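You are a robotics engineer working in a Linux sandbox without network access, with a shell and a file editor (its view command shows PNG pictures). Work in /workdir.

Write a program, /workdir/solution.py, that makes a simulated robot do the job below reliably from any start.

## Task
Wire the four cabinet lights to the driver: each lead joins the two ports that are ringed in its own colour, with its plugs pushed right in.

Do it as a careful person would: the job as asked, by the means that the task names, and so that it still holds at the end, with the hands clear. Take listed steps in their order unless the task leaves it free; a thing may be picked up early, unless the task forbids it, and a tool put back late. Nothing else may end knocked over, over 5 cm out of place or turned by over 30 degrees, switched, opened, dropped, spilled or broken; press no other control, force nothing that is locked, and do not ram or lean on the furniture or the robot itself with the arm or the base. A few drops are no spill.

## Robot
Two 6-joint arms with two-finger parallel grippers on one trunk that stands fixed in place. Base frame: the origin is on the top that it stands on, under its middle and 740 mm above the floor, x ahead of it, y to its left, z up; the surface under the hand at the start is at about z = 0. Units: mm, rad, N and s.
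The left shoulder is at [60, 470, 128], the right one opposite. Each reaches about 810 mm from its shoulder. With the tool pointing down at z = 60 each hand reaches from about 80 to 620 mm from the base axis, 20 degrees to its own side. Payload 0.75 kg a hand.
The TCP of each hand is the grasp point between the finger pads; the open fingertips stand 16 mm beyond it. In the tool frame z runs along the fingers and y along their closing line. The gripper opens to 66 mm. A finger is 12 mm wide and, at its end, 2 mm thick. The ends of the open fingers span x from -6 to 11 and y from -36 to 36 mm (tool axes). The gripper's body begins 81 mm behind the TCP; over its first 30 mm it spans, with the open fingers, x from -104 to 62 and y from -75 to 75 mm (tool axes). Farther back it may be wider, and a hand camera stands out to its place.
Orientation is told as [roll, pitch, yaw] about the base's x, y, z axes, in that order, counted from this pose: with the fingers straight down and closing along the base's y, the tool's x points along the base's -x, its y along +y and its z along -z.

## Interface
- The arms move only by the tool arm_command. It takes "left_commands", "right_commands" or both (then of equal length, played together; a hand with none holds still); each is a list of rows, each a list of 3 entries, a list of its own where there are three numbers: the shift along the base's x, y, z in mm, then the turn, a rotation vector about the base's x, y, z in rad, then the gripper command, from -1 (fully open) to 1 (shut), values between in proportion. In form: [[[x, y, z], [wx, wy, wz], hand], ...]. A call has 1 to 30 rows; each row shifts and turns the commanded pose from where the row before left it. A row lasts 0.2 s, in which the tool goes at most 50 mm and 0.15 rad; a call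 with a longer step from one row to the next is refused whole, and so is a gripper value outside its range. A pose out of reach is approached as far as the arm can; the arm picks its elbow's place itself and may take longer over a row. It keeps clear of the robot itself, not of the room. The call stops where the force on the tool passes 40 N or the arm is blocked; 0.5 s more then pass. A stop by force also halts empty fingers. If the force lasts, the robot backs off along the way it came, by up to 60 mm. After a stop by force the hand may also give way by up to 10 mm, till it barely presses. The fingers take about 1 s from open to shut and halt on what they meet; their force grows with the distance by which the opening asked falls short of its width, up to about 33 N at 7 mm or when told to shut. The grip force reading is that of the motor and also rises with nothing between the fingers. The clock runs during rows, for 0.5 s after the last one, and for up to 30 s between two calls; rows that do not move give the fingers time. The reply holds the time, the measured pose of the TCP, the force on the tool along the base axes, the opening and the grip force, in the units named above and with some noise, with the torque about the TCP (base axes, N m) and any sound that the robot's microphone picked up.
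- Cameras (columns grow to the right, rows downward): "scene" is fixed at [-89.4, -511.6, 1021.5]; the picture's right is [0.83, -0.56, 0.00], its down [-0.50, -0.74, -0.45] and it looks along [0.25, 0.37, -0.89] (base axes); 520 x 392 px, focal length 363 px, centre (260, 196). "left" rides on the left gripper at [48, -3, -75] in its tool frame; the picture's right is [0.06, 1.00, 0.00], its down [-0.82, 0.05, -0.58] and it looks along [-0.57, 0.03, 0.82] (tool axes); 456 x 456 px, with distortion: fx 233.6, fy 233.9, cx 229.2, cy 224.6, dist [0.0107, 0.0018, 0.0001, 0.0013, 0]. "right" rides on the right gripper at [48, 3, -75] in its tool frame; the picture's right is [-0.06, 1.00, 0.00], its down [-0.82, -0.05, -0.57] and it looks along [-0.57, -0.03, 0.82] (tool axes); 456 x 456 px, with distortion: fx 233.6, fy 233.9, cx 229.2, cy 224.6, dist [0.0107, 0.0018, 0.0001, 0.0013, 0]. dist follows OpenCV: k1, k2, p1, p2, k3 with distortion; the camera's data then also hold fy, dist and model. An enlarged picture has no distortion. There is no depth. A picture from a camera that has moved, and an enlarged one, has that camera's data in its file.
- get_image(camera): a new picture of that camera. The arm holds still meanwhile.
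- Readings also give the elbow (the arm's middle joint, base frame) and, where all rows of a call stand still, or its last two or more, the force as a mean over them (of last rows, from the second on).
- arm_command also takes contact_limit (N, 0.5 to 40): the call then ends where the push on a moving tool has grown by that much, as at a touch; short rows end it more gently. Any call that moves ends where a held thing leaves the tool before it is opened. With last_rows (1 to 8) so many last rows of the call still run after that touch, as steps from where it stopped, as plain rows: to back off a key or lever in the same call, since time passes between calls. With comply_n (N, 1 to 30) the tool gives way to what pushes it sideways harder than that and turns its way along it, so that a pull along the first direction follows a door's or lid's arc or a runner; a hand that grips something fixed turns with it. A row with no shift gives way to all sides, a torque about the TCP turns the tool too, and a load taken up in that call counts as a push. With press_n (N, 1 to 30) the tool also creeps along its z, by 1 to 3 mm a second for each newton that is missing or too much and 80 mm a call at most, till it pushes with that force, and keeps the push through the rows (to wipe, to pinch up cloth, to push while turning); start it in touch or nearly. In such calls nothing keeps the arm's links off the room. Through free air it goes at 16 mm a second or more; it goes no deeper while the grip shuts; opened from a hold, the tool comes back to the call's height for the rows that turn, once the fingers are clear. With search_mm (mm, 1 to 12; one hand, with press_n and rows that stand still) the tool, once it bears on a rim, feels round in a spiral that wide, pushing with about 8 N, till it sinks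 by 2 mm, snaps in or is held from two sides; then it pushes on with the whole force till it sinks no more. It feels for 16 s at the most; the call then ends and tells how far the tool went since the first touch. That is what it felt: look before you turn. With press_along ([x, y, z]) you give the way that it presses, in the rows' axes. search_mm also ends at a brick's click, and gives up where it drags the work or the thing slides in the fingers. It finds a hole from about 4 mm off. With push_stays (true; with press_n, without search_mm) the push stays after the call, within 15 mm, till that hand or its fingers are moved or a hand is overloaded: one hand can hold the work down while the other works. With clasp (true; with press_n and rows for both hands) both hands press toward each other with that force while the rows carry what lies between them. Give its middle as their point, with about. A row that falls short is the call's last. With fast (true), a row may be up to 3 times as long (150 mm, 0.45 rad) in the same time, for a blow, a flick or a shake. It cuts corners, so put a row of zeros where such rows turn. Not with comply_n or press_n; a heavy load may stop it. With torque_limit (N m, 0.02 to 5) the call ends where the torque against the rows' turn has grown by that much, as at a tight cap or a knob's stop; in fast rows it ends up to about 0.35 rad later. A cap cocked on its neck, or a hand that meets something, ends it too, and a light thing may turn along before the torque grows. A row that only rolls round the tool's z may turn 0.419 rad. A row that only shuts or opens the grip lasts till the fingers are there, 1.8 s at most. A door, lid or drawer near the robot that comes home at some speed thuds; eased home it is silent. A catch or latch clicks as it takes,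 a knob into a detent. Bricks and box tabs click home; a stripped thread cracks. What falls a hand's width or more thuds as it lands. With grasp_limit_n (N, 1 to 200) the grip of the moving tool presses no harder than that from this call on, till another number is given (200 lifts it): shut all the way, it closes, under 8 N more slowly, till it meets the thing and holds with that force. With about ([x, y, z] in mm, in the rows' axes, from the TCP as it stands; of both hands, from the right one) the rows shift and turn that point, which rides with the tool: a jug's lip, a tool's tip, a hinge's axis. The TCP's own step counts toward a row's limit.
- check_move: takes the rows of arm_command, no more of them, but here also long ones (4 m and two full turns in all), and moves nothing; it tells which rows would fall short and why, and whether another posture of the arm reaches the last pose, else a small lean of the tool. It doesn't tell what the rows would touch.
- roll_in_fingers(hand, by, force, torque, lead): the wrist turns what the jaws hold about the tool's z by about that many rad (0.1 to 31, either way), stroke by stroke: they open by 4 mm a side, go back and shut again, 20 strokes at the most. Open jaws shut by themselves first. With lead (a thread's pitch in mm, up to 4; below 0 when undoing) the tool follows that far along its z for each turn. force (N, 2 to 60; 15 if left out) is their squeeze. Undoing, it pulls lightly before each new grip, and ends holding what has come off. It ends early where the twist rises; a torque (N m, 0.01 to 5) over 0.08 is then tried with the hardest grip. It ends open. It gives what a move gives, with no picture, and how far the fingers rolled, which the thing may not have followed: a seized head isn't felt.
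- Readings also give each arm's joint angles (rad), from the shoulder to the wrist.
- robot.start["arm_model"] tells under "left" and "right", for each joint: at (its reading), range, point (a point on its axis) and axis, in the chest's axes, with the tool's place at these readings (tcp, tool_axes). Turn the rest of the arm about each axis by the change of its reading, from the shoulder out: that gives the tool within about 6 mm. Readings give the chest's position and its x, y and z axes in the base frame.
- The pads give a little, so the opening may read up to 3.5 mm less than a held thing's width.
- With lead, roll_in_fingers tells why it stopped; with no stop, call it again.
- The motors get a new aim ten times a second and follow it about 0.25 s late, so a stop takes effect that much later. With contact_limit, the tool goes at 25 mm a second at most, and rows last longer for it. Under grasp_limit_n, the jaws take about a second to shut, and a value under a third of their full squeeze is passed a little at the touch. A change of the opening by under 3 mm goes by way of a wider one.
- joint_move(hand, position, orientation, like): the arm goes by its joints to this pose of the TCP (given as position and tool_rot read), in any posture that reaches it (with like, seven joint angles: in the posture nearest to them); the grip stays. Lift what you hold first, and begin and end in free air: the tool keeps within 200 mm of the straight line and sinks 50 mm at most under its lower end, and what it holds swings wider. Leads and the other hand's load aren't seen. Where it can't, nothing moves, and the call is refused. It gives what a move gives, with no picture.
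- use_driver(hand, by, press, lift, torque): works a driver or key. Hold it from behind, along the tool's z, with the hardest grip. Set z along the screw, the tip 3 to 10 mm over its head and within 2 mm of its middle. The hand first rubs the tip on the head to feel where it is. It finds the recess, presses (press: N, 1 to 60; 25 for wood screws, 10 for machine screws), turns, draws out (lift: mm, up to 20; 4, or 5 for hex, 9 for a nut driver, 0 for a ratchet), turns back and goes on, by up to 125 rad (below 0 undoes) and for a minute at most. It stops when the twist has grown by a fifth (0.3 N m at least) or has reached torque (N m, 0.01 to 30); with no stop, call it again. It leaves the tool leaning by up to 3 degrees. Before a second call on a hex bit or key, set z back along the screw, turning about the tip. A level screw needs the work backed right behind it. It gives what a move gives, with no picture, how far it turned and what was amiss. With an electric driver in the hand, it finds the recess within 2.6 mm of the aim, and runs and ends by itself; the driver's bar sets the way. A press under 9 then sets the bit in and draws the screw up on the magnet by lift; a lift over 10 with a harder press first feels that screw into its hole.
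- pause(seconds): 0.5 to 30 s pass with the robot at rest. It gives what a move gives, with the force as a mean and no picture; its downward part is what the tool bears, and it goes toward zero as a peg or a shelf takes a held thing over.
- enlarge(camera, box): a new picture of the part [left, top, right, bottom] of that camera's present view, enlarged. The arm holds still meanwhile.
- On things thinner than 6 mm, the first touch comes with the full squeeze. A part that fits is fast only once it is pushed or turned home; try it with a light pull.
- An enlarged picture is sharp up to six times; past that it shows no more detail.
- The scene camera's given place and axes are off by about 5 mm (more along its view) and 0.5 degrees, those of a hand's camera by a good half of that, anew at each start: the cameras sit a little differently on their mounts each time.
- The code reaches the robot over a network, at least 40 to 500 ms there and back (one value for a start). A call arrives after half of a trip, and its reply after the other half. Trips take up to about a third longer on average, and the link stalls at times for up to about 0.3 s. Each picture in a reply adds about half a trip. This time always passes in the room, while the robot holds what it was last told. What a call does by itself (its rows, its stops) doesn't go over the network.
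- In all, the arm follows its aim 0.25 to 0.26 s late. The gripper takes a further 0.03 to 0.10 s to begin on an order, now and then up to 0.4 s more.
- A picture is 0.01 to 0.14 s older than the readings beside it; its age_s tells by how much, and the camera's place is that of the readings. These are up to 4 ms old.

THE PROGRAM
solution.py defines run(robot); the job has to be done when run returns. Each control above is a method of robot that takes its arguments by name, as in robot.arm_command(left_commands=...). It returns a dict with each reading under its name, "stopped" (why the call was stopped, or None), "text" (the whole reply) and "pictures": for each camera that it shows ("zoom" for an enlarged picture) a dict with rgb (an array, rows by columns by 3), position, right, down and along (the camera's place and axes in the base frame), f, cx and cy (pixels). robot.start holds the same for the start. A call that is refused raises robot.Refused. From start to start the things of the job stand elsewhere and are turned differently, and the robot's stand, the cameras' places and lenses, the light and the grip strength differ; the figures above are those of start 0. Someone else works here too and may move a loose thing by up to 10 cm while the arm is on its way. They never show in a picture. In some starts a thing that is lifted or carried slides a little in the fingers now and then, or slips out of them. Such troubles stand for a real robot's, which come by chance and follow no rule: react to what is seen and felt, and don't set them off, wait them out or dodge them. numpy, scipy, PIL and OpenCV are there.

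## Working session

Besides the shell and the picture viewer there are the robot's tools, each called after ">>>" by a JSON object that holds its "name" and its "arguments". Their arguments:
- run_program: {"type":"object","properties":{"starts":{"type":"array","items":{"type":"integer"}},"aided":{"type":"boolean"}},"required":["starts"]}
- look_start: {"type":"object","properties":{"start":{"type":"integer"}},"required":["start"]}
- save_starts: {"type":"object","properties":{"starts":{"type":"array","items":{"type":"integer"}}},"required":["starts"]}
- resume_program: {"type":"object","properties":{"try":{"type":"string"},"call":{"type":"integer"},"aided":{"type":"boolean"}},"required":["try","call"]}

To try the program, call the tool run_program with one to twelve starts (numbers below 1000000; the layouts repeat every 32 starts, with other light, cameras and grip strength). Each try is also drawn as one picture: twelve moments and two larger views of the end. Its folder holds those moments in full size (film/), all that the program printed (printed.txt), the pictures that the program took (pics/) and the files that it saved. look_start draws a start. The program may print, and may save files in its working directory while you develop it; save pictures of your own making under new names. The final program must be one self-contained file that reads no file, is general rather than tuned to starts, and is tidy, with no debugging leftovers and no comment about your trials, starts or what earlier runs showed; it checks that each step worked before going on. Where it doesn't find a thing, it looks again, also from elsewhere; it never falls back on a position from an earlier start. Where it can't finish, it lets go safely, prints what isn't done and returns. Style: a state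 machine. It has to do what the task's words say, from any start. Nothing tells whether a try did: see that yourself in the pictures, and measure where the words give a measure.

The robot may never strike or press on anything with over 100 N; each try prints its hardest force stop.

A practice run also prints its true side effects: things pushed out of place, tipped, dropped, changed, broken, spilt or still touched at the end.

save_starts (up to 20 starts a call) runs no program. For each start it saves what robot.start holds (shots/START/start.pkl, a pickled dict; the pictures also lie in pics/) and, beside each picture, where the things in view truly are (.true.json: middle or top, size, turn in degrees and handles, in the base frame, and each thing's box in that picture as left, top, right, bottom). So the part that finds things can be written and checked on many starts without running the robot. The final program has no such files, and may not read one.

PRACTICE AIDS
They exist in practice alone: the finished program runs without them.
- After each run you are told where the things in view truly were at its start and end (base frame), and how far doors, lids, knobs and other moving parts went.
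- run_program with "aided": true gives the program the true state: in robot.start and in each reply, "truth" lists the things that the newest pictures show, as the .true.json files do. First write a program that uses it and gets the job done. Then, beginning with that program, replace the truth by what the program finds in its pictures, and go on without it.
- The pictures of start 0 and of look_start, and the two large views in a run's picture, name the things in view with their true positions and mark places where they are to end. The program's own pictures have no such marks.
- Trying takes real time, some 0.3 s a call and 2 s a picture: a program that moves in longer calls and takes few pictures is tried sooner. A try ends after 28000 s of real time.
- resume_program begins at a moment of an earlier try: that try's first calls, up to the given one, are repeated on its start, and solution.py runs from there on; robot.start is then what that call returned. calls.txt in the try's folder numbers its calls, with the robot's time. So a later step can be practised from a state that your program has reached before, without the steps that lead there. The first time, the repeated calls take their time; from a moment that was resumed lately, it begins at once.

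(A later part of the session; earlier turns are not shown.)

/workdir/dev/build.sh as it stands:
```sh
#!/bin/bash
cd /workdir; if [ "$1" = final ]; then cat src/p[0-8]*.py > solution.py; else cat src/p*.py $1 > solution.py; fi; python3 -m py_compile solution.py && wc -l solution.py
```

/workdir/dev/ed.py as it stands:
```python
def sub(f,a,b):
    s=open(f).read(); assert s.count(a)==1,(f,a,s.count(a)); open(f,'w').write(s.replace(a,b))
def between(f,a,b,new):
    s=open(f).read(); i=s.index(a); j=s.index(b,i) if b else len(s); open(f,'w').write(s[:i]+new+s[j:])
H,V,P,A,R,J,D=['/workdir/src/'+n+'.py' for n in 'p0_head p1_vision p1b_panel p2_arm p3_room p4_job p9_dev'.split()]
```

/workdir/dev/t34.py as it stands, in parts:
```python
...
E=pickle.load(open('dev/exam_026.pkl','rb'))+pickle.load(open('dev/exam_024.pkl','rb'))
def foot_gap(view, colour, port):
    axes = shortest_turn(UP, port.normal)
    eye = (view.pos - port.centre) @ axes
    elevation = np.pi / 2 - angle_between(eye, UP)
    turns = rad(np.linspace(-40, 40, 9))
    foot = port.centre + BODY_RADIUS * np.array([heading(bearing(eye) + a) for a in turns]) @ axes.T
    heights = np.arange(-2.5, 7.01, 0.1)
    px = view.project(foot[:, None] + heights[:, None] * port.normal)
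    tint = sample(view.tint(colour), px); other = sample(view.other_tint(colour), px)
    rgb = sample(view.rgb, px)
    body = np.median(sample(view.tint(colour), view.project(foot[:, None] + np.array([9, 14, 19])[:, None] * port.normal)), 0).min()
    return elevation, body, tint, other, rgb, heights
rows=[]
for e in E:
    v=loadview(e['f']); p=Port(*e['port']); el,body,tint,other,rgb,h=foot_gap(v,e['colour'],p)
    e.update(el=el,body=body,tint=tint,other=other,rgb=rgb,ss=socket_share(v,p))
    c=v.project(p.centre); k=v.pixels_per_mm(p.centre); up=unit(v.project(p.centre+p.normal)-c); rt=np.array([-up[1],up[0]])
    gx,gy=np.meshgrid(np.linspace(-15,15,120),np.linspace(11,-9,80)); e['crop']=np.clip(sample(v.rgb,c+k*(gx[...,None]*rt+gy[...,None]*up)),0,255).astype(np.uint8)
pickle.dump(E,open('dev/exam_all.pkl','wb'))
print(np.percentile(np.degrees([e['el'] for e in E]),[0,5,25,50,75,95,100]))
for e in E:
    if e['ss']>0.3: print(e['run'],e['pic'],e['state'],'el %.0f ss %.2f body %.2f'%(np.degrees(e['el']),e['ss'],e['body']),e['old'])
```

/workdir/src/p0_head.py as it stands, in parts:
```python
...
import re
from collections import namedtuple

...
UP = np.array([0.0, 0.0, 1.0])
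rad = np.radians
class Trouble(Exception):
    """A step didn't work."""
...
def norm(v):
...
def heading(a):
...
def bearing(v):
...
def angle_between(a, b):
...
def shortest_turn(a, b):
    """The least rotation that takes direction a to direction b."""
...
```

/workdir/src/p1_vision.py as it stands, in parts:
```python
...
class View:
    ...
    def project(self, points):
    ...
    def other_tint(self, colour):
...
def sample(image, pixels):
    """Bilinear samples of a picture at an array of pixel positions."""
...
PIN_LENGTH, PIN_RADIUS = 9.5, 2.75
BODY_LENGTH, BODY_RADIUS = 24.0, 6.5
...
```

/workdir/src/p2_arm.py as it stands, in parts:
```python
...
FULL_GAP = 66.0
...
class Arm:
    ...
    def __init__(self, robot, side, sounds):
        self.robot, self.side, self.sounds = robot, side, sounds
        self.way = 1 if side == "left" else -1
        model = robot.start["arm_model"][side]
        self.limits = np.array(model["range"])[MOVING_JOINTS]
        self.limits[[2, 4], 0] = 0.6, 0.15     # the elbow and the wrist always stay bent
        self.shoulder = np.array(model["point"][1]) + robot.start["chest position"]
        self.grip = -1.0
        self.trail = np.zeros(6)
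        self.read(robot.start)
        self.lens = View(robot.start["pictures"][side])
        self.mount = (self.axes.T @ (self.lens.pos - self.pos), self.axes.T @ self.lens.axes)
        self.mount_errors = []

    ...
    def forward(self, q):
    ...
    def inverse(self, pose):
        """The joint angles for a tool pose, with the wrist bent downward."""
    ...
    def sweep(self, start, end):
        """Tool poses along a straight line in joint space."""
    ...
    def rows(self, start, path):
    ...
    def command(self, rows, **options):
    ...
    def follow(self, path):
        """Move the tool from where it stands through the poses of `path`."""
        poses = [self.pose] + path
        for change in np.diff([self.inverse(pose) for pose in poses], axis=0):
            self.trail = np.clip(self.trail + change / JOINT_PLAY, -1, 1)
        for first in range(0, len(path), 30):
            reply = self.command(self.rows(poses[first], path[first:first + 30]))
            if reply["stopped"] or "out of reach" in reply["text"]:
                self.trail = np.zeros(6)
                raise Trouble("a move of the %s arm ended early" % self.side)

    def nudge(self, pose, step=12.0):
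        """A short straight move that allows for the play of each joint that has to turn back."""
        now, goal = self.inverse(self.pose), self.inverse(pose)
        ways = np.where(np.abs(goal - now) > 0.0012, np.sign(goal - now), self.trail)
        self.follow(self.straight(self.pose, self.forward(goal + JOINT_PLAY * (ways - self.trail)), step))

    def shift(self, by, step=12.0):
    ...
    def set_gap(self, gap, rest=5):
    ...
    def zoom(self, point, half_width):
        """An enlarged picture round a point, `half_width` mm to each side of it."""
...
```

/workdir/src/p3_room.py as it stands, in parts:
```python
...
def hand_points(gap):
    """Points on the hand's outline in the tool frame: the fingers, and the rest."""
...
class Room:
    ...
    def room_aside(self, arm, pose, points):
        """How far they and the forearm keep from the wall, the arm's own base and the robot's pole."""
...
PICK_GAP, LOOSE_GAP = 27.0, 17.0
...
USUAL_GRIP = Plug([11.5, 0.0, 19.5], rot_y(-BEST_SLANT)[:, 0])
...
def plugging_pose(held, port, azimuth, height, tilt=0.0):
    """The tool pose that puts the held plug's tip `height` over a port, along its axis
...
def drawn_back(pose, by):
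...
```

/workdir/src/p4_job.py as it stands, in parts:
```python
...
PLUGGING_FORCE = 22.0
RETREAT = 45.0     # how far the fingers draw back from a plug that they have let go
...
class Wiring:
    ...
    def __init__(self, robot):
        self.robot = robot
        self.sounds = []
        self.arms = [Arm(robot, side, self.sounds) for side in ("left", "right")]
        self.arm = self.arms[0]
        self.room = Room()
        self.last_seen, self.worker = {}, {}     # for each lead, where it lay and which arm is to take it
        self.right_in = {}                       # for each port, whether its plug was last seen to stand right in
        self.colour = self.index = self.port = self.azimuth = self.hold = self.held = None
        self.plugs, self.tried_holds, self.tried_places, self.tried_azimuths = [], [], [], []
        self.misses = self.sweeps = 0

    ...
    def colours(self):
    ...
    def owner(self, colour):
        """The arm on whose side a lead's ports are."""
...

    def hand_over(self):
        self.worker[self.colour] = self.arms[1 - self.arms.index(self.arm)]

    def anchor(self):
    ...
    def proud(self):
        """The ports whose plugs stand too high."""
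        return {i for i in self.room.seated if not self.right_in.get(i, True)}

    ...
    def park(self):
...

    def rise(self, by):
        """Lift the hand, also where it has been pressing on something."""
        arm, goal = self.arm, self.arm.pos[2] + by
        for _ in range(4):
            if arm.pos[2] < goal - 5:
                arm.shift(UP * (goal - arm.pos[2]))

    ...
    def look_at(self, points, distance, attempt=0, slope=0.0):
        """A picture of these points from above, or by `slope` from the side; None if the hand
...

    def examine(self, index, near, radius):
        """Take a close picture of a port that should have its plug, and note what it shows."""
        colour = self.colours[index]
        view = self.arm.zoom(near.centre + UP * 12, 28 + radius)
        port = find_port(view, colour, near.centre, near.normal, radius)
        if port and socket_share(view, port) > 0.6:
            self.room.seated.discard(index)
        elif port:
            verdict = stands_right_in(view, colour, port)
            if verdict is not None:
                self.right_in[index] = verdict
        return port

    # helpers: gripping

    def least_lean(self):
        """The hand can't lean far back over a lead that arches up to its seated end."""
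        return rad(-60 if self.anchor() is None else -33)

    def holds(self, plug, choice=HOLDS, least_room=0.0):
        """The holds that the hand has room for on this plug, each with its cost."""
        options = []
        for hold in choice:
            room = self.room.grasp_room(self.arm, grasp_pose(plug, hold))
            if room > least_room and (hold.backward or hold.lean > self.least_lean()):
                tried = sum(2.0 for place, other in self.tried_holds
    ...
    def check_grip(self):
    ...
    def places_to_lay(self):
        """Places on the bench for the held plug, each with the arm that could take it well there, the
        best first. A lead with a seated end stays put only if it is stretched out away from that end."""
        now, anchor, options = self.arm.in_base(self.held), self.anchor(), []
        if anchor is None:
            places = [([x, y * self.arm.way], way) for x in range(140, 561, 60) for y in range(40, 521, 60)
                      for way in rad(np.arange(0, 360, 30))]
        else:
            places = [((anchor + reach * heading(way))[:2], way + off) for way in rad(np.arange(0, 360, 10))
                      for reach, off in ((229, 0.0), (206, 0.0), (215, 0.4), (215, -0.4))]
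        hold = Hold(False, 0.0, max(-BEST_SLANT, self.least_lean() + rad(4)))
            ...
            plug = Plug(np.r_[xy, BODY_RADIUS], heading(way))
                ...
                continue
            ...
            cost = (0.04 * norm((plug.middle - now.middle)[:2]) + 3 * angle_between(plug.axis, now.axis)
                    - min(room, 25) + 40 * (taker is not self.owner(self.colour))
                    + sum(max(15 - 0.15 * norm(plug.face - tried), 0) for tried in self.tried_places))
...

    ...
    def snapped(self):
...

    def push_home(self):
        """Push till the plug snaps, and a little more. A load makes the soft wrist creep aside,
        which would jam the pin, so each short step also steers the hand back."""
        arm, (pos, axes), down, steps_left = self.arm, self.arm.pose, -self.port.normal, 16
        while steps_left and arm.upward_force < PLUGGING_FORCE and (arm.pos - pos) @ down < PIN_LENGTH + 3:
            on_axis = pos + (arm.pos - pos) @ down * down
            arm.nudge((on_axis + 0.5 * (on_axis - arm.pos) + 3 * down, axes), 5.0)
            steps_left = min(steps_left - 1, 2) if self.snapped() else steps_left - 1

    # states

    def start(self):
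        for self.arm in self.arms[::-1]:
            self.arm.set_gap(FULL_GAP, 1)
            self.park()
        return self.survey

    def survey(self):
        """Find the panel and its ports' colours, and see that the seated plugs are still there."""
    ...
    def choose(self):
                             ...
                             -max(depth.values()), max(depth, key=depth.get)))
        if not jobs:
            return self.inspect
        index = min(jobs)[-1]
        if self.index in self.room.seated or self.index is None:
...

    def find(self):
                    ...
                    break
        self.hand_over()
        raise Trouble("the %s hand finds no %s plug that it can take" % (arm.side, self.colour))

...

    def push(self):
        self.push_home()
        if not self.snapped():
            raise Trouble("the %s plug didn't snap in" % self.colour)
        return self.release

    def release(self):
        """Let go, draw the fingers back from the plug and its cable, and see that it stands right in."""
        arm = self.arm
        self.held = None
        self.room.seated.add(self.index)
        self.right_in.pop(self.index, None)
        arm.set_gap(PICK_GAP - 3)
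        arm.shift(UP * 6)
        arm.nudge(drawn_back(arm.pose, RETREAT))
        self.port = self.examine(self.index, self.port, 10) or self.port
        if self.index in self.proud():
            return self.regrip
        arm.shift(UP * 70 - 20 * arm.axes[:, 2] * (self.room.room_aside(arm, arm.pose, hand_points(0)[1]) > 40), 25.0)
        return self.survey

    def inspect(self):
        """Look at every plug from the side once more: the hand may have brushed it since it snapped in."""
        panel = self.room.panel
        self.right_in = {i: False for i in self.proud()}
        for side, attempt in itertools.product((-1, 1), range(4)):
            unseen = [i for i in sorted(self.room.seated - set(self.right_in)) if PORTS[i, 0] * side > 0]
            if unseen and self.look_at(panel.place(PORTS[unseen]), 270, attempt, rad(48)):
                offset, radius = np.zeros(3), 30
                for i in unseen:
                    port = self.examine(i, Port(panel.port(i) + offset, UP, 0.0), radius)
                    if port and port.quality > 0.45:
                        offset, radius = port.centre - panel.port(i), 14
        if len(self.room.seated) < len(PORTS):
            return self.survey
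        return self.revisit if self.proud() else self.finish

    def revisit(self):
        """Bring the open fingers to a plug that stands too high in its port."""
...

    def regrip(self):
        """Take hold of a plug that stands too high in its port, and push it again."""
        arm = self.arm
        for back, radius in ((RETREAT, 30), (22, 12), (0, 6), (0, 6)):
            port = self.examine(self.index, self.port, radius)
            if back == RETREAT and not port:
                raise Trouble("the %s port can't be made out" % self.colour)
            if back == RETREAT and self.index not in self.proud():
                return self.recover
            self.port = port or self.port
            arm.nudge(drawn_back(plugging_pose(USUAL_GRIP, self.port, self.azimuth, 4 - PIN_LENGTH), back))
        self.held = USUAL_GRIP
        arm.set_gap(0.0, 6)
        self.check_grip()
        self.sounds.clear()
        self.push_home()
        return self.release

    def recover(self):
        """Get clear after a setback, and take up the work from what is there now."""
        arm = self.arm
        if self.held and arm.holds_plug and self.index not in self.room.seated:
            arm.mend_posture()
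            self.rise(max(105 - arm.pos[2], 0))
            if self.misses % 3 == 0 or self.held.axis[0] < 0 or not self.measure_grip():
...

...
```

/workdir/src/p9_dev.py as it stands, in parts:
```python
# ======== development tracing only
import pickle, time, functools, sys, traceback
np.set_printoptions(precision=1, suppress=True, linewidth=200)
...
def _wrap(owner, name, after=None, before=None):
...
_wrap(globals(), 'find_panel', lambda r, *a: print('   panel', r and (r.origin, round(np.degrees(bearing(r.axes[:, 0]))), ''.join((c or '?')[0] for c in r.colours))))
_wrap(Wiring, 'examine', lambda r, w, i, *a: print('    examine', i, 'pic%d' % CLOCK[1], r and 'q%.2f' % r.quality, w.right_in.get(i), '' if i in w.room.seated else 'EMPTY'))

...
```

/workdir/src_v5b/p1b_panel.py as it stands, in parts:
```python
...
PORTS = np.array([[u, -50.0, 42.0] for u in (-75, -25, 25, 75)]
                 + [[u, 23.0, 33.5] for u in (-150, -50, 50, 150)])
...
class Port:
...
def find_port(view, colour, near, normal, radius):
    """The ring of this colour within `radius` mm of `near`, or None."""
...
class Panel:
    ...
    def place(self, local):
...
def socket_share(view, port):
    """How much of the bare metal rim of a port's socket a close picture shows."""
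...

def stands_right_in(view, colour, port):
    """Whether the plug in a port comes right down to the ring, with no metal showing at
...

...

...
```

View /workdir/view/a.png

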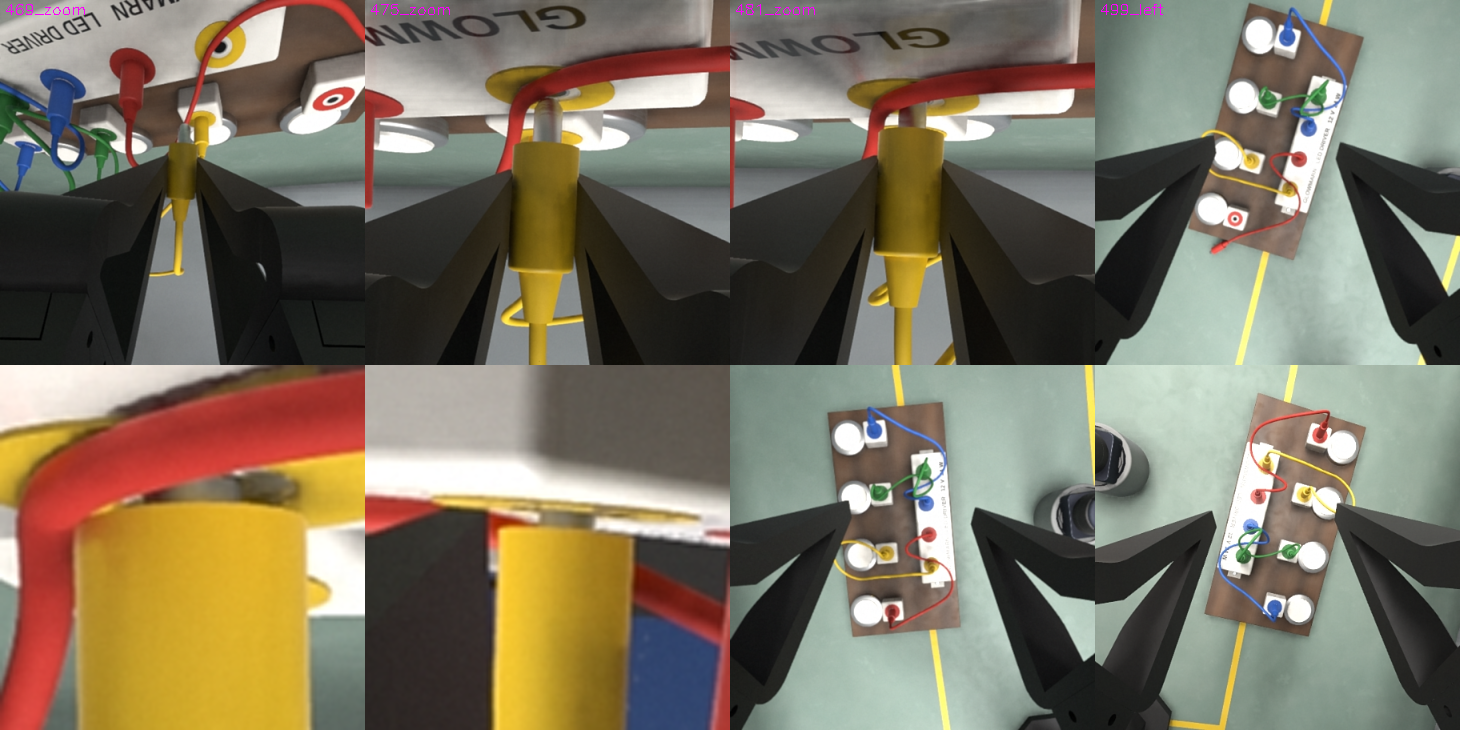

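```bash
cd /workdir; cat > /tmp/e5.py <<'EOF'
from ed import *
between(P,"def stands_right_in(",None,'''def foot_gap(view, colour, port):
    """How wide a strip of metal shows between a port's ring and its plug, in mm: none if the plug
    is right in. Infinite if the port is empty, and None if the picture can't tell."""
    axes = shortest_turn(UP, port.normal)
    eye = (view.pos - port.centre) @ axes
    elevation = np.pi / 2 - angle_between(eye, UP)
    foot = port.centre + BODY_RADIUS * np.array([heading(bearing(eye) + a) for a in rad(range(-40, 41, 10))]) @ axes.T

    def read(image, heights):
        return sample(image, view.project(foot[:, None] + np.outer(heights, port.normal)))

    body = np.median(read(view.tint(colour), [9, 14, 19]), 0).min()
    if body < 0.25:
        return np.inf if elevation > rad(20) and socket_share(view, port) > 0.6 else None
    heights = np.arange(-2.5, 7.0, 0.1)
    tint = read(view.tint(colour), heights)[read(view.other_tint(colour), heights).max(1) < 0.2]
    if len(tint) < 5 or not rad(10) < elevation < rad(55):
        return None
    bridged = cv2.morphologyEx(tint, cv2.MORPH_CLOSE, np.ones((1, 25), np.uint8))
    bare = (tint < 0.3 * body) & (heights > -0.5) & (heights < 3)
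    lack = np.maximum(1 - tint / np.maximum(bridged, 0.05), bare)[:, (heights > -1.5) & (heights < 4)]
    return 0.1 * float(np.median((lack * (lack > 0.12)).sum(1)))
''')
sub(H,"import namedtuple","import Counter, namedtuple")
sub(A,"        self.trail = np.zeros(6)\n        self.read(robot.start)","""        self.trail = np.zeros(6)      # to which side of its play each joint has been drawn
        self.windup = np.zeros(6)     # how far the joints have been sent beyond where they went
        self.read(robot.start)""")
between(A,"        for first in range(0, len(path), 30):","    def nudge(",'''        for start in range(0, len(path), 30):
            stretch = path[start:start + 30]
            reply = self.command(self.rows(poses[start], stretch))
            if reply["stopped"] or ("out of reach" in reply["text"] and norm(self.pos - stretch[-1][0]) > 25):
                self.trail = np.zeros(6)
                raise Trouble("a move of the %s arm ended early" % self.side)
        self.windup = self.windup + self.inverse(path[-1]) - self.inverse(self.pose)

    def relax(self, windup):
        """Stop pressing: take back what the joints have been sent in vain since `windup` was noted."""
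        self.follow(self.sweep(self.pose, self.forward(self.inverse(self.pose) + windup - self.windup)))

''')
sub(J,'''        self.right_in = {}                       # for each port, whether its plug was last seen to stand right in
''','''        self.gaps, self.pushes = {}, Counter()   # for each port, the gap at its plug's foot and the pushes to close it
''')
sub(J,"if not self.right_in.get(i, True)}","if self.gaps.get(i, 0.0) > min(0.33 + 0.3 * self.pushes[i], 1.0)}")
sub(J,'''    def hand_over(self):
        self.worker[self.colour] = self.arms[1 - self.arms.index(self.arm)]
''','''    def other_arm(self):
        return self.arms[1 - self.arms.index(self.arm)]

    def hand_over(self):
        self.worker[self.colour] = self.other_arm()
''')
sub(J,'''    def rise(self, by):''','''    def change_to(self, arm):
        self.park()
        self.arm = arm
        arm.set_gap(FULL_GAP, 1)

    def rise(self, by):''')
sub(J,'''            self.park()
            self.arm = self.arms[1 - self.arms.index(self.arm)]
''','''            self.change_to(self.other_arm())
''')
sub(J,'''        self.park()
        self.arm = self.worker[self.colour]
        return self.survey
''','''        self.change_to(self.worker[self.colour])
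        return self.survey
''')
sub(J,'''            self.park()
            self.arm = self.owner(self.colour)
''','''            self.change_to(self.owner(self.colour))
''')
between(J,"    def examine(","    # helpers: gripping",'''    def examine(self, index, near, radius):
        """Take a close picture of a port, and note whether it has its plug and how that stands."""
        colour = self.colours[index]
        view = self.arm.zoom(near.centre + UP * 12, 28 + radius)
        port = find_port(view, colour, near.centre, near.normal, radius)
        gap = port and foot_gap(view, colour, port)
        if gap is not None:
            self.gaps[index] = gap
        if gap == np.inf:
            self.room.seated.discard(index)
        return port

    def view_from_side(self, ports):
        """Examine these ports from the side, from one direction after another, till each is known."""
        panel = self.room.panel
        for attempt in range(4):
            unknown = [i for i in ports if i not in self.gaps]
            if unknown and self.look_at(panel.place(PORTS[unknown]), 270, attempt, rad(48)):
                offset, radius = np.zeros(3), 30
                for i in unknown:
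                    port = self.examine(i, Port(panel.port(i) + offset, UP, 0.0), radius)
                    if port and port.quality > 0.45:
                        offset, radius = port.centre - panel.port(i), 14

''')
sub(J,'''                    - min(room, 25) + 40 * (taker''','''                    - min(room, 25, 3 * room) + 40 * (taker''')
between(J,"    def push_home(self):","    # states",'''    def push_home(self):
        """Push till the plug snaps, and a little more; then stop pressing. A load makes the soft
        wrist creep aside, which would jam the pin, so each short step also steers the hand back."""
        arm, (pos, axes), down = self.arm, self.arm.pose, -self.port.normal
        windup, steps_left = arm.windup, 16
        try:
            while steps_left and arm.upward_force < PLUGGING_FORCE and (arm.pos - pos) @ down < PIN_LENGTH + 3:
                on_axis = pos + (arm.pos - pos) @ down * down
                arm.nudge((on_axis + 0.5 * (on_axis - arm.pos) + 3 * down, axes), 5.0)
                steps_left = min(steps_left - 1, 2) if self.snapped() else steps_left - 1
            arm.relax(windup)
        except Trouble as trouble:
            print("While pushing:", trouble)

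''')
sub(J,'''        if not jobs:
            return self.inspect
''','''        if not jobs:
            return self.revisit if self.proud() else self.inspect
''')
sub(J,'''        self.hand_over()
        raise Trouble("the %s hand finds no''','''        else:
            self.gaps.pop(self.index, None)
            self.view_from_side([self.index])
            if self.gaps.get(self.index, np.inf) < np.inf:
                self.room.seated.add(self.index)
                return self.survey
        self.hand_over()
        raise Trouble("the %s hand finds no''')
between(J,"    def push(self):","    def revisit(self):",'''    def push(self):
        """A pin that has jammed often slides on once the push has been taken off and put on anew."""
        for _ in range(2):
            self.push_home()
            if self.snapped():
                return self.release
        raise Trouble("the %s plug didn't snap in" % self.colour)

    def release(self):
        """Let go, draw the fingers back from the plug and its cable, and see that it stands right in."""
        arm = self.arm
        self.held = None
        self.room.seated.add(self.index)
        self.gaps.pop(self.index, None)
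        arm.set_gap(PICK_GAP - 3)
        arm.shift(UP * 6)
        arm.nudge(drawn_back(arm.pose, RETREAT))
        self.port = self.examine(self.index, self.port, 10) or self.port
        if self.index in self.proud() and not self.pushes[self.index]:
            return self.regrip
        arm.shift(UP * 70 - 20 * arm.axes[:, 2] * (self.room.room_aside(arm, arm.pose, hand_points(0)[1]) > 40), 25.0)
        return self.survey

    def inspect(self):
        """Look at every plug once more: a tug on its cable may have raised it since it snapped in."""
        self.gaps = {}
        for arm in (self.arm, self.other_arm()):
            if len(self.gaps) < len(PORTS):
                if arm is not self.arm:
                    self.change_to(arm)
                for side in (-1, 1):
                    self.view_from_side([i for i in sorted(self.room.seated) if PORTS[i, 0] * side > 0])
        return self.survey if len(self.room.seated - self.proud()) < len(PORTS) else self.finish

''')
between(J,"    def regrip(self):","    def recover(self):",'''    def regrip(self):
        """Take hold of a plug that stands too high in its port, and push it again. If pushing
        hasn't helped twice, a cable may be caught under it: pull it out and plug it in anew."""
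        arm = self.arm
        for back, radius in ((RETREAT, 30), (22, 12), (0, 6), (0, 6)):
            port = self.examine(self.index, self.port, radius)
            if back == RETREAT and not port:
                raise Trouble("the %s port can't be made out" % self.colour)
            if self.index not in self.room.seated:
                return self.recover
            self.port = port or self.port
            arm.nudge(drawn_back(plugging_pose(USUAL_GRIP, self.port, self.azimuth, 4 - PIN_LENGTH), back))
        self.held = USUAL_GRIP
        arm.set_gap(0.0, 6)
        self.check_grip()
        self.sounds.clear()
        self.pushes[self.index] += 1
        if self.pushes[self.index] % 3 == 0:
            self.room.seated.discard(self.index)
            return self.recover
        self.push_home()
        return self.release

''')
sub(D,"w.right_in.get(i)","'%.2f' % w.gaps[i] if i in w.gaps else None")
sub(D,"import pickle, time,",'''import builtins
def print(*a):
    with open('log.txt', 'a') as f: builtins.print(*a, file=f)
    if str(a[0]).startswith(('All four', 'Not plugged')): builtins.print(*a)
import pickle, time,''')
open(D,'a').write('''_wrap(Arm, 'relax', lambda r, a, w: print('      relax', a.pos, 'F', a.upward_force))
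_wrap(Arm, 'set_gap', lambda r, a, g, *k: g == PICK_GAP - 3 and print('      opened', a.pos, 'F', a.upward_force, a.gap))
''')
EOF
PYTHONPATH=dev python3 /tmp/e5.py; dev/build.sh; grep -n "right_in" src/*.py; sed -i 's/^exec(.*/exec("".join(open(f).read() for f in sorted(glob.glob("\/workdir\/src\/p[0-8]*.py"))),globals())/' dev/lib.py; head -3 dev/lib.py; grep -n "" runs/026_start5/calls.txt | sed -n '1,3p'; grep -n "== push" runs/026_start5/printed.txt | head -2
```

```text
1794 solution.py
import sys,glob,json,pickle,time,os
exec("".join(open(f).read() for f in sorted(glob.glob("/workdir/src/p[0-8]*.py"))),globals())
np.set_printoptions(precision=2,suppress=True,linewidth=200)
1:1 0.8 s arm_command
2:2 0.9 s check_move
3:3 4.0 s arm_command
30:== push t57 pic15 left red 1
73:== push t123 pic33 left yellow 5
```

```bash
cd /workdir; ls; wc -l src/*; cat dev/build.sh; ls runs | tail -15
```

```text
__pycache__
dev
pics
runs
shots
solution.py
src
src_old
src_v2
src_v3
src_v4
src_v5
src_v5b
start0
view
   78 src/p0_head.py
  328 src/p1_vision.py
  220 src/p1b_panel.py
  259 src/p2_arm.py
  170 src/p3_room.py
  679 src/p4_job.py
   60 src/p9_dev.py
 1794 total
#!/bin/bash
cd /workdir; if [ "$1" = final ]; then cat src/p[0-8]*.py > solution.py; else cat src/p*.py $1 > solution.py; fi; python3 -m py_compile solution.py && wc -l solution.py
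024_start8
024_start9
025_start0
026_start0
026_start1
026_start11
026_start14
026_start15
026_start16
026_start17
026_start18
026_start19
026_start4
026_start5
026_start8
```

```bash
cd /workdir; cat src/p0_head.py src/p2_arm.py src/p9_dev.py
```

```text
import itertools
import re
from collections import Counter, namedtuple

import cv2
import numpy as np
from scipy.optimize import least_squares
from scipy.spatial.transform import Rotation

UP = np.array([0.0, 0.0, 1.0])
rad = np.radians


class Trouble(Exception):
    """A step didn't work."""


# ---------------------------------------------------------------- geometry

def first(option):
    return option[0]


def unit(v):
    v = np.asarray(v, float)
    return v / np.maximum(np.linalg.norm(v, axis=-1, keepdims=True), 1e-9)


def norm(v):
    return float(np.linalg.norm(v))


def turn(rotvec):
    return Rotation.from_rotvec(rotvec).as_matrix()


def rotvec_of(matrix):
    return Rotation.from_matrix(matrix).as_rotvec()


def rot_y(a):
    c, s = np.cos(a), np.sin(a)
    return np.array([[c, 0, s], [0, 1, 0], [-s, 0, c]])


def rot_z(a):
    c, s = np.cos(a), np.sin(a)
    return np.array([[c, -s, 0], [s, c, 0], [0, 0, 1]])


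def heading(a):
    return np.array([np.cos(a), np.sin(a), 0.0])


def bearing(v):
    return float(np.arctan2(v[1], v[0]))


def wrap(a):
    return (a + np.pi) % (2 * np.pi) - np.pi


def angle_between(a, b):
    return float(np.arccos(np.clip(unit(a) @ unit(b), -1, 1)))


def shortest_turn(a, b):
    """The least rotation that takes direction a to direction b."""
    return turn(unit(np.cross(a, b)) * angle_between(a, b))


FINGERS_DOWN = np.diag([-1.0, 1.0, -1.0])


def leaning(azimuth, lean):
    """Tool axes with the camera's side towards `azimuth`; a lean above 0 lowers that side."""
    return rot_z(azimuth + np.pi) @ rot_y(-lean) @ FINGERS_DOWN



# ---------------------------------------------------------------- arms

UPPER_ARM, FOREARM, HAND = np.array([59.55, 0.0, 300.0]), 300.0, 199.7
WRIST_REACH = 591.0     # from the shoulder, with the elbow bent as little as is allowed
MOVING_JOINTS = [0, 1, 3, 4, 5, 6]
JOINT_PLAY = np.array([5.0, 8.0, 6.0, 1.5, 1.5, 2.0]) * 1e-3   # how far friction lets a joint trail
STIFFNESS = 3.5     # N for each mm that the command lies beyond what the hand rests on
FULL_GAP = 66.0
FINGER_CORNER = np.array([8.5, 0.0, 15.0])     # the fingertips' corner on the camera's side
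FINGER_HEEL = np.array([-4.0, 0.0, 15.5])      # and the one on the other side


def line(start, end, step):
    """Tool poses on the straight way from one pose to another, the first left out."""
    shift, spin = end[0] - start[0], rotvec_of(end[1] @ start[1].T)
    n = int(max(1, np.ceil(norm(shift) / step), np.ceil(norm(spin) / 0.12)))
    return [(start[0] + shift * k / n, turn(spin * k / n) @ start[1]) for k in range(1, n + 1)]


class Arm:
    """One arm: its readings, its kinematics, its camera and its moves."""

    def __init__(self, robot, side, sounds):
        self.robot, self.side, self.sounds = robot, side, sounds
        self.way = 1 if side == "left" else -1
        model = robot.start["arm_model"][side]
        self.limits = np.array(model["range"])[MOVING_JOINTS]
        self.limits[[2, 4], 0] = 0.6, 0.15     # the elbow and the wrist always stay bent
        self.shoulder = np.array(model["point"][1]) + robot.start["chest position"]
        self.grip = -1.0
        self.trail = np.zeros(6)      # to which side of its play each joint has been drawn
        self.windup = np.zeros(6)     # how far the joints have been sent beyond where they went
        self.read(robot.start)
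        self.lens = View(robot.start["pictures"][side])
        self.mount = (self.axes.T @ (self.lens.pos - self.pos), self.axes.T @ self.lens.axes)
        self.mount_errors = []

    def read(self, reply):
        side = self.side
        self.pos = np.array(reply[side + "_position"], float)
        self.axes = Rotation.from_euler("xyz", reply[side + "_tool_rot"]).as_matrix() @ FINGERS_DOWN
        self.joints = np.array(reply[side + "_joint angles"])[MOVING_JOINTS]
        self.gap = float(reply[side + "_finger_gap"])
        self.upward_force = float(reply[side + "_force"][2])

    def listen(self, reply):
        self.sounds += re.findall(r"snap|pop", " ".join(re.findall(r"heard:.*", reply.get("text", ""))))
        return reply

    @property
    def pose(self):
        return self.pos, self.axes

    @property
    def holds_plug(self):
        return self.grip > 0.9 and 8.0 < self.gap < 13.8

    def in_tool(self, plug):
        return plug.moved(self.axes.T, -self.axes.T @ self.pos)

    def in_base(self, plug):
        return plug.moved(self.axes, self.pos)

    # kinematics

    def forearm(self, q):
        """The elbow's place and the forearm's axes."""
        axes = rot_z(-self.way * q[0]) @ rot_y(q[1])
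        return self.shoulder + axes @ UPPER_ARM, axes @ rot_y(q[2])

    def forward(self, q):
        elbow, axes = self.forearm(q)
        wrist = elbow + axes[:, 2] * FOREARM
        axes = axes @ rot_z(-self.way * q[3]) @ rot_y(q[4]) @ rot_z(-self.way * q[5])
        return wrist + axes[:, 2] * HAND, axes

    def inverse(self, pose):
        """The joint angles for a tool pose, with the wrist bent downward."""
        pos, axes = pose
        wrist = pos - axes[:, 2] * HAND - self.shoulder
        upper, kink = norm(UPPER_ARM), np.arctan2(UPPER_ARM[0], UPPER_ARM[2])
        cosine = np.clip((wrist @ wrist - upper ** 2 - FOREARM ** 2) / (2 * upper * FOREARM), -1, 1)
        bend, waist = np.arccos(cosine), bearing(wrist)
        lift = (np.arctan2(norm(wrist[:2]), wrist[2])
                - np.arctan2(FOREARM * np.sin(bend), upper + FOREARM * cosine) - kink)
        m = (rot_z(waist) @ rot_y(lift + bend + kink)).T @ axes
        return np.array([-self.way * waist, lift, bend + kink, -self.way * np.arctan2(m[1, 2], m[0, 2]),
                         np.arccos(np.clip(m[2, 2], -1, 1)), -self.way * np.arctan2(m[2, 1], -m[2, 0])])

    def ease(self, pose):
        """How far a pose keeps the joints from their limits, in rad."""
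        q = self.inverse(pose)
        return min((q - self.limits[:, 0]).min(), (self.limits[:, 1] - q).min())

    def eased(self, pose):
        """The pose itself, or the nearest one that keeps the joints within their limits."""
        pos, axes = pose
        wrist = pos - axes[:, 2] * HAND - self.shoulder
        beyond = norm(wrist[:2]) - np.sqrt(max(WRIST_REACH ** 2 - wrist[2] ** 2, 0))
        q = self.inverse((pos - max(beyond, 0) * heading(bearing(wrist)), axes))
        return self.forward(np.clip(q, self.limits[:, 0] + 0.03, self.limits[:, 1] - 0.08))

    def straight(self, start, end, step):
        """Tool poses along a straight line, as far as the joints allow it."""
        stations = [start] + [self.eased(pose) for pose in line(start, end, step)]
        return [pose for a, b in zip(stations, stations[1:]) for pose in self.sweep(a, b)]

    def sweep(self, start, end):
        """Tool poses along a straight line in joint space."""
        q0, q1, n = self.inverse(start), self.inverse(end), 1
        while True:
            path = [self.forward(q0 + (q1 - q0) * k / n) for k in range(n + 1)]
            excess = max(max(norm(b[0] - a[0]) / 30, norm(rotvec_of(b[1] @ a[1].T)) / 0.135)
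                         for a, b in zip(path, path[1:]))
            if excess <= 1:
                return path[1:]
            n = max(n + 1, int(n * excess))

    # moves

    def rows(self, start, path):
        return [[(b[0] - a[0]).tolist(), rotvec_of(b[1] @ a[1].T).tolist(), self.grip]
                for a, b in zip([start] + path, path)]

    def command(self, rows, **options):
        reply = self.listen(self.robot.arm_command(**{self.side + "_commands": rows}, **options))
        self.read(reply)
        return reply

    def can_follow(self, path, then=()):
        rows = self.rows(self.pose, path[::-(len(path) // 26 + 1)][::-1] + list(then))
        return "fall short" not in self.listen(self.robot.check_move(**{self.side + "_commands": rows}))["text"]

    def follow(self, path):
        """Move the tool from where it stands through the poses of `path`."""
        poses = [self.pose] + path
        for change in np.diff([self.inverse(pose) for pose in poses], axis=0):
            self.trail = np.clip(self.trail + change / JOINT_PLAY, -1, 1)
        for start in range(0, len(path), 30):
            stretch = path[start:start + 30]
            reply = self.command(self.rows(poses[start], stretch))
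            if reply["stopped"] or ("out of reach" in reply["text"] and norm(self.pos - stretch[-1][0]) > 25):
                self.trail = np.zeros(6)
                raise Trouble("a move of the %s arm ended early" % self.side)
        self.windup = self.windup + self.inverse(path[-1]) - self.inverse(self.pose)

    def relax(self, windup):
        """Stop pressing: take back what the joints have been sent in vain since `windup` was noted."""
        self.follow(self.sweep(self.pose, self.forward(self.inverse(self.pose) + windup - self.windup)))

    def nudge(self, pose, step=12.0):
        """A short straight move that allows for the play of each joint that has to turn back."""
        now, goal = self.inverse(self.pose), self.inverse(pose)
        ways = np.where(np.abs(goal - now) > 0.0012, np.sign(goal - now), self.trail)
        self.follow(self.straight(self.pose, self.forward(goal + JOINT_PLAY * (ways - self.trail)), step))

    def shift(self, by, step=12.0):
        self.nudge((self.pos + by, self.axes), step)

    def mend_posture(self):
        """Bend the elbow and the wrist their usual way again if either has gone straight or beyond."""
        if self.joints[2] < 0.45 or np.abs(self.joints - self.inverse(self.pose)).max() > 0.5:
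            pos, axes = goal = self.eased((self.pos + UP * 60, self.axes))
            self.trail = np.zeros(6)
            self.read(self.listen(self.robot.joint_move(
                hand=self.side, position=pos.tolist(), like=np.insert(self.inverse(goal), 2, 0.0).tolist(),
                orientation=Rotation.from_matrix(axes @ FINGERS_DOWN).as_euler("xyz").tolist())))

    def set_gap(self, gap, rest=5):
        self.grip = float(np.clip(1 - 2 * gap / FULL_GAP, -1, 1))
        self.command(self.rows(self.pose, [self.pose] * rest))

    # pictures

    def mount_error(self):
        return np.median(self.mount_errors, axis=0) if self.mount_errors else np.zeros(3)

    def take(self, picture):
        view = View(picture)
        self.axes = view.axes @ self.mount[1].T
        self.pos = view.pos - self.axes @ self.mount[0]
        view.pos = view.pos + self.axes @ self.mount_error()
        return view

    def pixels_from(self, pose, points):
        """Where the hand's camera would show these points with the tool at `pose`."""
        local = ((np.asarray(points) - pose[0]) @ pose[1] - self.mount[0]) @ self.mount[1]
        return self.lens.project(self.lens.pos + local @ self.lens.axes.T)

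    def would_see(self, pose, points):
        """Which points are in the picture from `pose` and not behind the fingers."""
        pixels = self.pixels_from(pose, points)
        column, row = (pixels - self.lens.centre).T
        free = (row < -62) | (np.abs(column) < 80 + 0.4 * row) if self.grip < 0 else row < -80
        return self.lens.shows(pixels, 14) & free

    def look(self):
        return self.take(self.listen(self.robot.get_image(camera=self.side))["pictures"][self.side])

    def zoom(self, point, half_width):
        """An enlarged picture round a point, `half_width` mm to each side of it."""
        depth = (self.axes.T @ (point - self.pos) - self.mount[0]) @ self.mount[1][:, 2]
        half = float(np.clip(half_width * self.lens.focal[0] / max(depth, 20.0), 38, 226))
        centre = np.clip(self.pixels_from(self.pose, point), half, self.lens.size - half)
        box = np.r_[centre - half, centre + half].round().astype(int).tolist()
        return self.take(self.listen(self.robot.enlarge(camera=self.side, box=box))["pictures"]["zoom"])

    def learn_mount(self, view):
        """Note how far off its given place the camera sits, if the open fingertips stand out."""
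        corners = []
        for sign in (-1, 1):
            expected = view.project(self.pos + self.axes @ (FINGER_CORNER + [0, sign * self.gap / 2, 0]))
            half = int(13 * view.pixels_per_mm(self.pos))
            left, top = (expected - half).astype(int)
            light = view.rgb[top:top + 2 * half, left:left + 2 * half].max(2)
            light = cv2.resize(light, None, fx=4, fy=4, interpolation=cv2.INTER_CUBIC)
            ground, finger = np.percentile(light, [50, 10])
            if ground < finger + 30:
                return
            dark = (light < 0.6 * ground + 0.4 * finger).astype(np.uint8)
            _, labels, stats, _ = cv2.connectedComponentsWithStats(dark)
            rows, columns = np.nonzero(labels == 1 + np.argmax(stats[1:, cv2.CC_STAT_AREA]))
            i = np.argmax(-rows - 0.7 * sign * columns)
            corners.append((np.array([columns[i], rows[i]]) + 0.5) / 4 - 0.5 + [left, top])
        rays = view.rays(corners) @ self.axes
        between, span = np.stack([rays[1], -rays[0]], 1), [0, self.gap + 0.3, 0]
        depths = np.linalg.lstsq(between, span, rcond=None)[0]
        seen = self.axes.T @ (view.pos - self.pos) + (rays[1] * depths[0] + rays[0] * depths[1]) / 2
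        error = self.mount_error() + FINGER_CORNER - seen
        if norm(between @ depths - span) < 1.5 and norm(error) < 12:
            self.mount_errors.append(error)

    def held_plug(self, view, colour, guess, steady=False):
        """The plug between the fingers, in the tool frame, starting from `guess` in that frame.
        A steady one is only expected to have slid along its axis."""
        angle_doubt, depth_doubt = (0.004, 0.5) if steady else (0.12, 3.0)

        def usable(points, names):
            local = (points - self.pos) @ self.axes
            beyond_tips = (local - FINGER_CORNER) @ guess.axis > 0.6
            behind = (local - FINGER_HEEL) @ [0.96, 0, -0.29] < -1.0
            return (names != "flank") | beyond_tips | behind

        def prior(plug):
            local = self.in_tool(plug)
            return [local.middle[1] / 0.7, local.axis[1] / 0.015, np.cross(local.axis, guess.axis)[1] / angle_doubt,
                    np.cross(local.middle - guess.middle, guess.axis)[1] / depth_doubt]

        best = Plug(guess.face, guess.axis)
        for slide, reach in ((0, 2.0), (4, 3.0), (-4, 3.0), (8, 3.0), (-8, 3.0)):
            start = self.in_base(Plug(guess.at(slide), guess.axis))
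            plug = self.in_tool(fit_plug(view, colour, start, prior, (reach, 1.5, 0.8, 0.4), usable))
            if plug.quality > best.quality + 0.2 * (slide != 0):
                best = plug
            if best.quality > 0.8:
                break
        return best


# ======== development tracing only
import builtins
def print(*a):
    with open('log.txt', 'a') as f: builtins.print(*a, file=f)
    if str(a[0]).startswith(('All four', 'Not plugged')): builtins.print(*a)
import pickle, time, functools, sys, traceback
np.set_printoptions(precision=1, suppress=True, linewidth=200)
CLOCK = [0.0, 0]
Plug.__repr__ = lambda p: 'Plug(%s brg %.0f dip %.0f q%.2f m%.2f)' % (p.face, np.degrees(bearing(p.axis)), np.degrees(p.dip), p.quality, p.misfit)
def held_str(h): return 'held %s ang %.1f ahead %.1f q%.2f' % (h.face, np.degrees(np.arctan2(h.axis[2], h.axis[0])), (h.face - FINGER_CORNER) @ h.axis, h.quality)

def _wrap(owner, name, after=None, before=None):
    f = getattr(owner, name) if not isinstance(owner, dict) else owner[name]
    @functools.wraps(f)
    def g(*a, **k):
        if before: before(*a, **k)
        r = f(*a, **k)
        if after: after(r, *a, **k)
        return r
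    if isinstance(owner, dict): owner[name] = g
    else: setattr(owner, name, g)

def _cmd(r, arm, rows, **o):
    CLOCK[0] = r['clock']
    extra = [l for l in r['text'].split('\n') if not l.startswith(('left_', 'right_', 'clock', 'chest')) and 'joints allow' not in l and 'stops so far' not in l]
    if VERBOSE or extra or o:
        print('      %s t%.0f n%d' % (arm.side[0], r['clock'], len(rows)), arm.pos, 'F', np.array(r[arm.side + '_force']), 'gap', arm.gap, 'q5 %.2f' % arm.joints[4], [e[:110] for e in extra] or '')
VERBOSE = False
_wrap(Arm, 'command', _cmd)
def _take(r, arm, pic): CLOCK[1] += 1
_wrap(Arm, 'take', _take)
for _n in 'start scout survey choose find approach grasp lay_down carry align insert push release recover finish regrip revisit sweep_out inspect'.split():
    if hasattr(Wiring, _n):
        _wrap(Wiring, _n, before=lambda w, _n=_n: print('== %s t%.0f pic%d %s %s %s' % (_n, CLOCK[0], CLOCK[1], w.arm.side, w.colour, w.index)))
_wrap(Wiring, 'spot_plugs', lambda r, w, v: print('   spot', w.colour, r))
_wrap(Wiring, 'see_again', lambda r, w, p, *a: print('   again', r, 'tool', w.arm.pos))
_wrap(Wiring, 'measure_grip', lambda r, w: print('   grip', held_str(w.held), r))
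_wrap(Arm, 'learn_mount', lambda r, a, v: print('   mount', a.mount_errors[-1:], len(a.mount_errors)))
def _off(w):
    d = w.arm.in_base(w.held).tip - w.port.centre; h = d @ w.port.normal; l = (d - h * w.port.normal) @ rot_z(w.azimuth)
    return 'off along %.1f across %.1f h %.1f' % (l[0], l[1], h)
_wrap(Wiring, 'sight_port', lambda r, w, *a: print('    port', w.port.centre, 'q%.2f' % w.port.quality, _off(w), 'az %.0f' % np.degrees(w.azimuth), held_str(w.held)))
_wrap(Wiring, 'release', before=lambda w: print('    SEATED', w.colour, _off(w)))
_wrap(Wiring, 'grasp_at', lambda r, w, p: print('    hold', w.hold.backward, np.degrees(w.hold[1:]), 'room %.0f' % w.room.grasp_room(w.arm, r)))
_wrap(globals(), 'find_panel', lambda r, *a: print('   panel', r and (r.origin, round(np.degrees(bearing(r.axes[:, 0]))), ''.join((c or '?')[0] for c in r.colours))))
_wrap(Wiring, 'examine', lambda r, w, i, *a: print('    examine', i, 'pic%d' % CLOCK[1], r and 'q%.2f' % r.quality, '%.2f' % w.gaps[i] if i in w.gaps else None, '' if i in w.room.seated else 'EMPTY'))

def _limit(w):
    global MOST_STEPS
    if CLOCK[0] > 1200: MOST_STEPS = 0
for _n in 'recover lay_down regrip survey'.split(): _wrap(Wiring, _n, before=_limit)
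_wrap(Wiring, 'put_down', lambda r, w: print('    laid', r, w.worker[w.colour].side))
def _pushed(r, arm, pose, step=12.0):
    if step == 5.0: print('      push', arm.pos, 'F', arm.upward_force, 'q5 %.2f' % arm.joints[4])
_wrap(Arm, 'nudge', _pushed)

_wrap(Arm, 'relax', lambda r, a, w: print('      relax', a.pos, 'F', a.upward_force))
_wrap(Arm, 'set_gap', lambda r, a, g, *k: g == PICK_GAP - 3 and print('      opened', a.pos, 'F', a.upward_force, a.gap))
```

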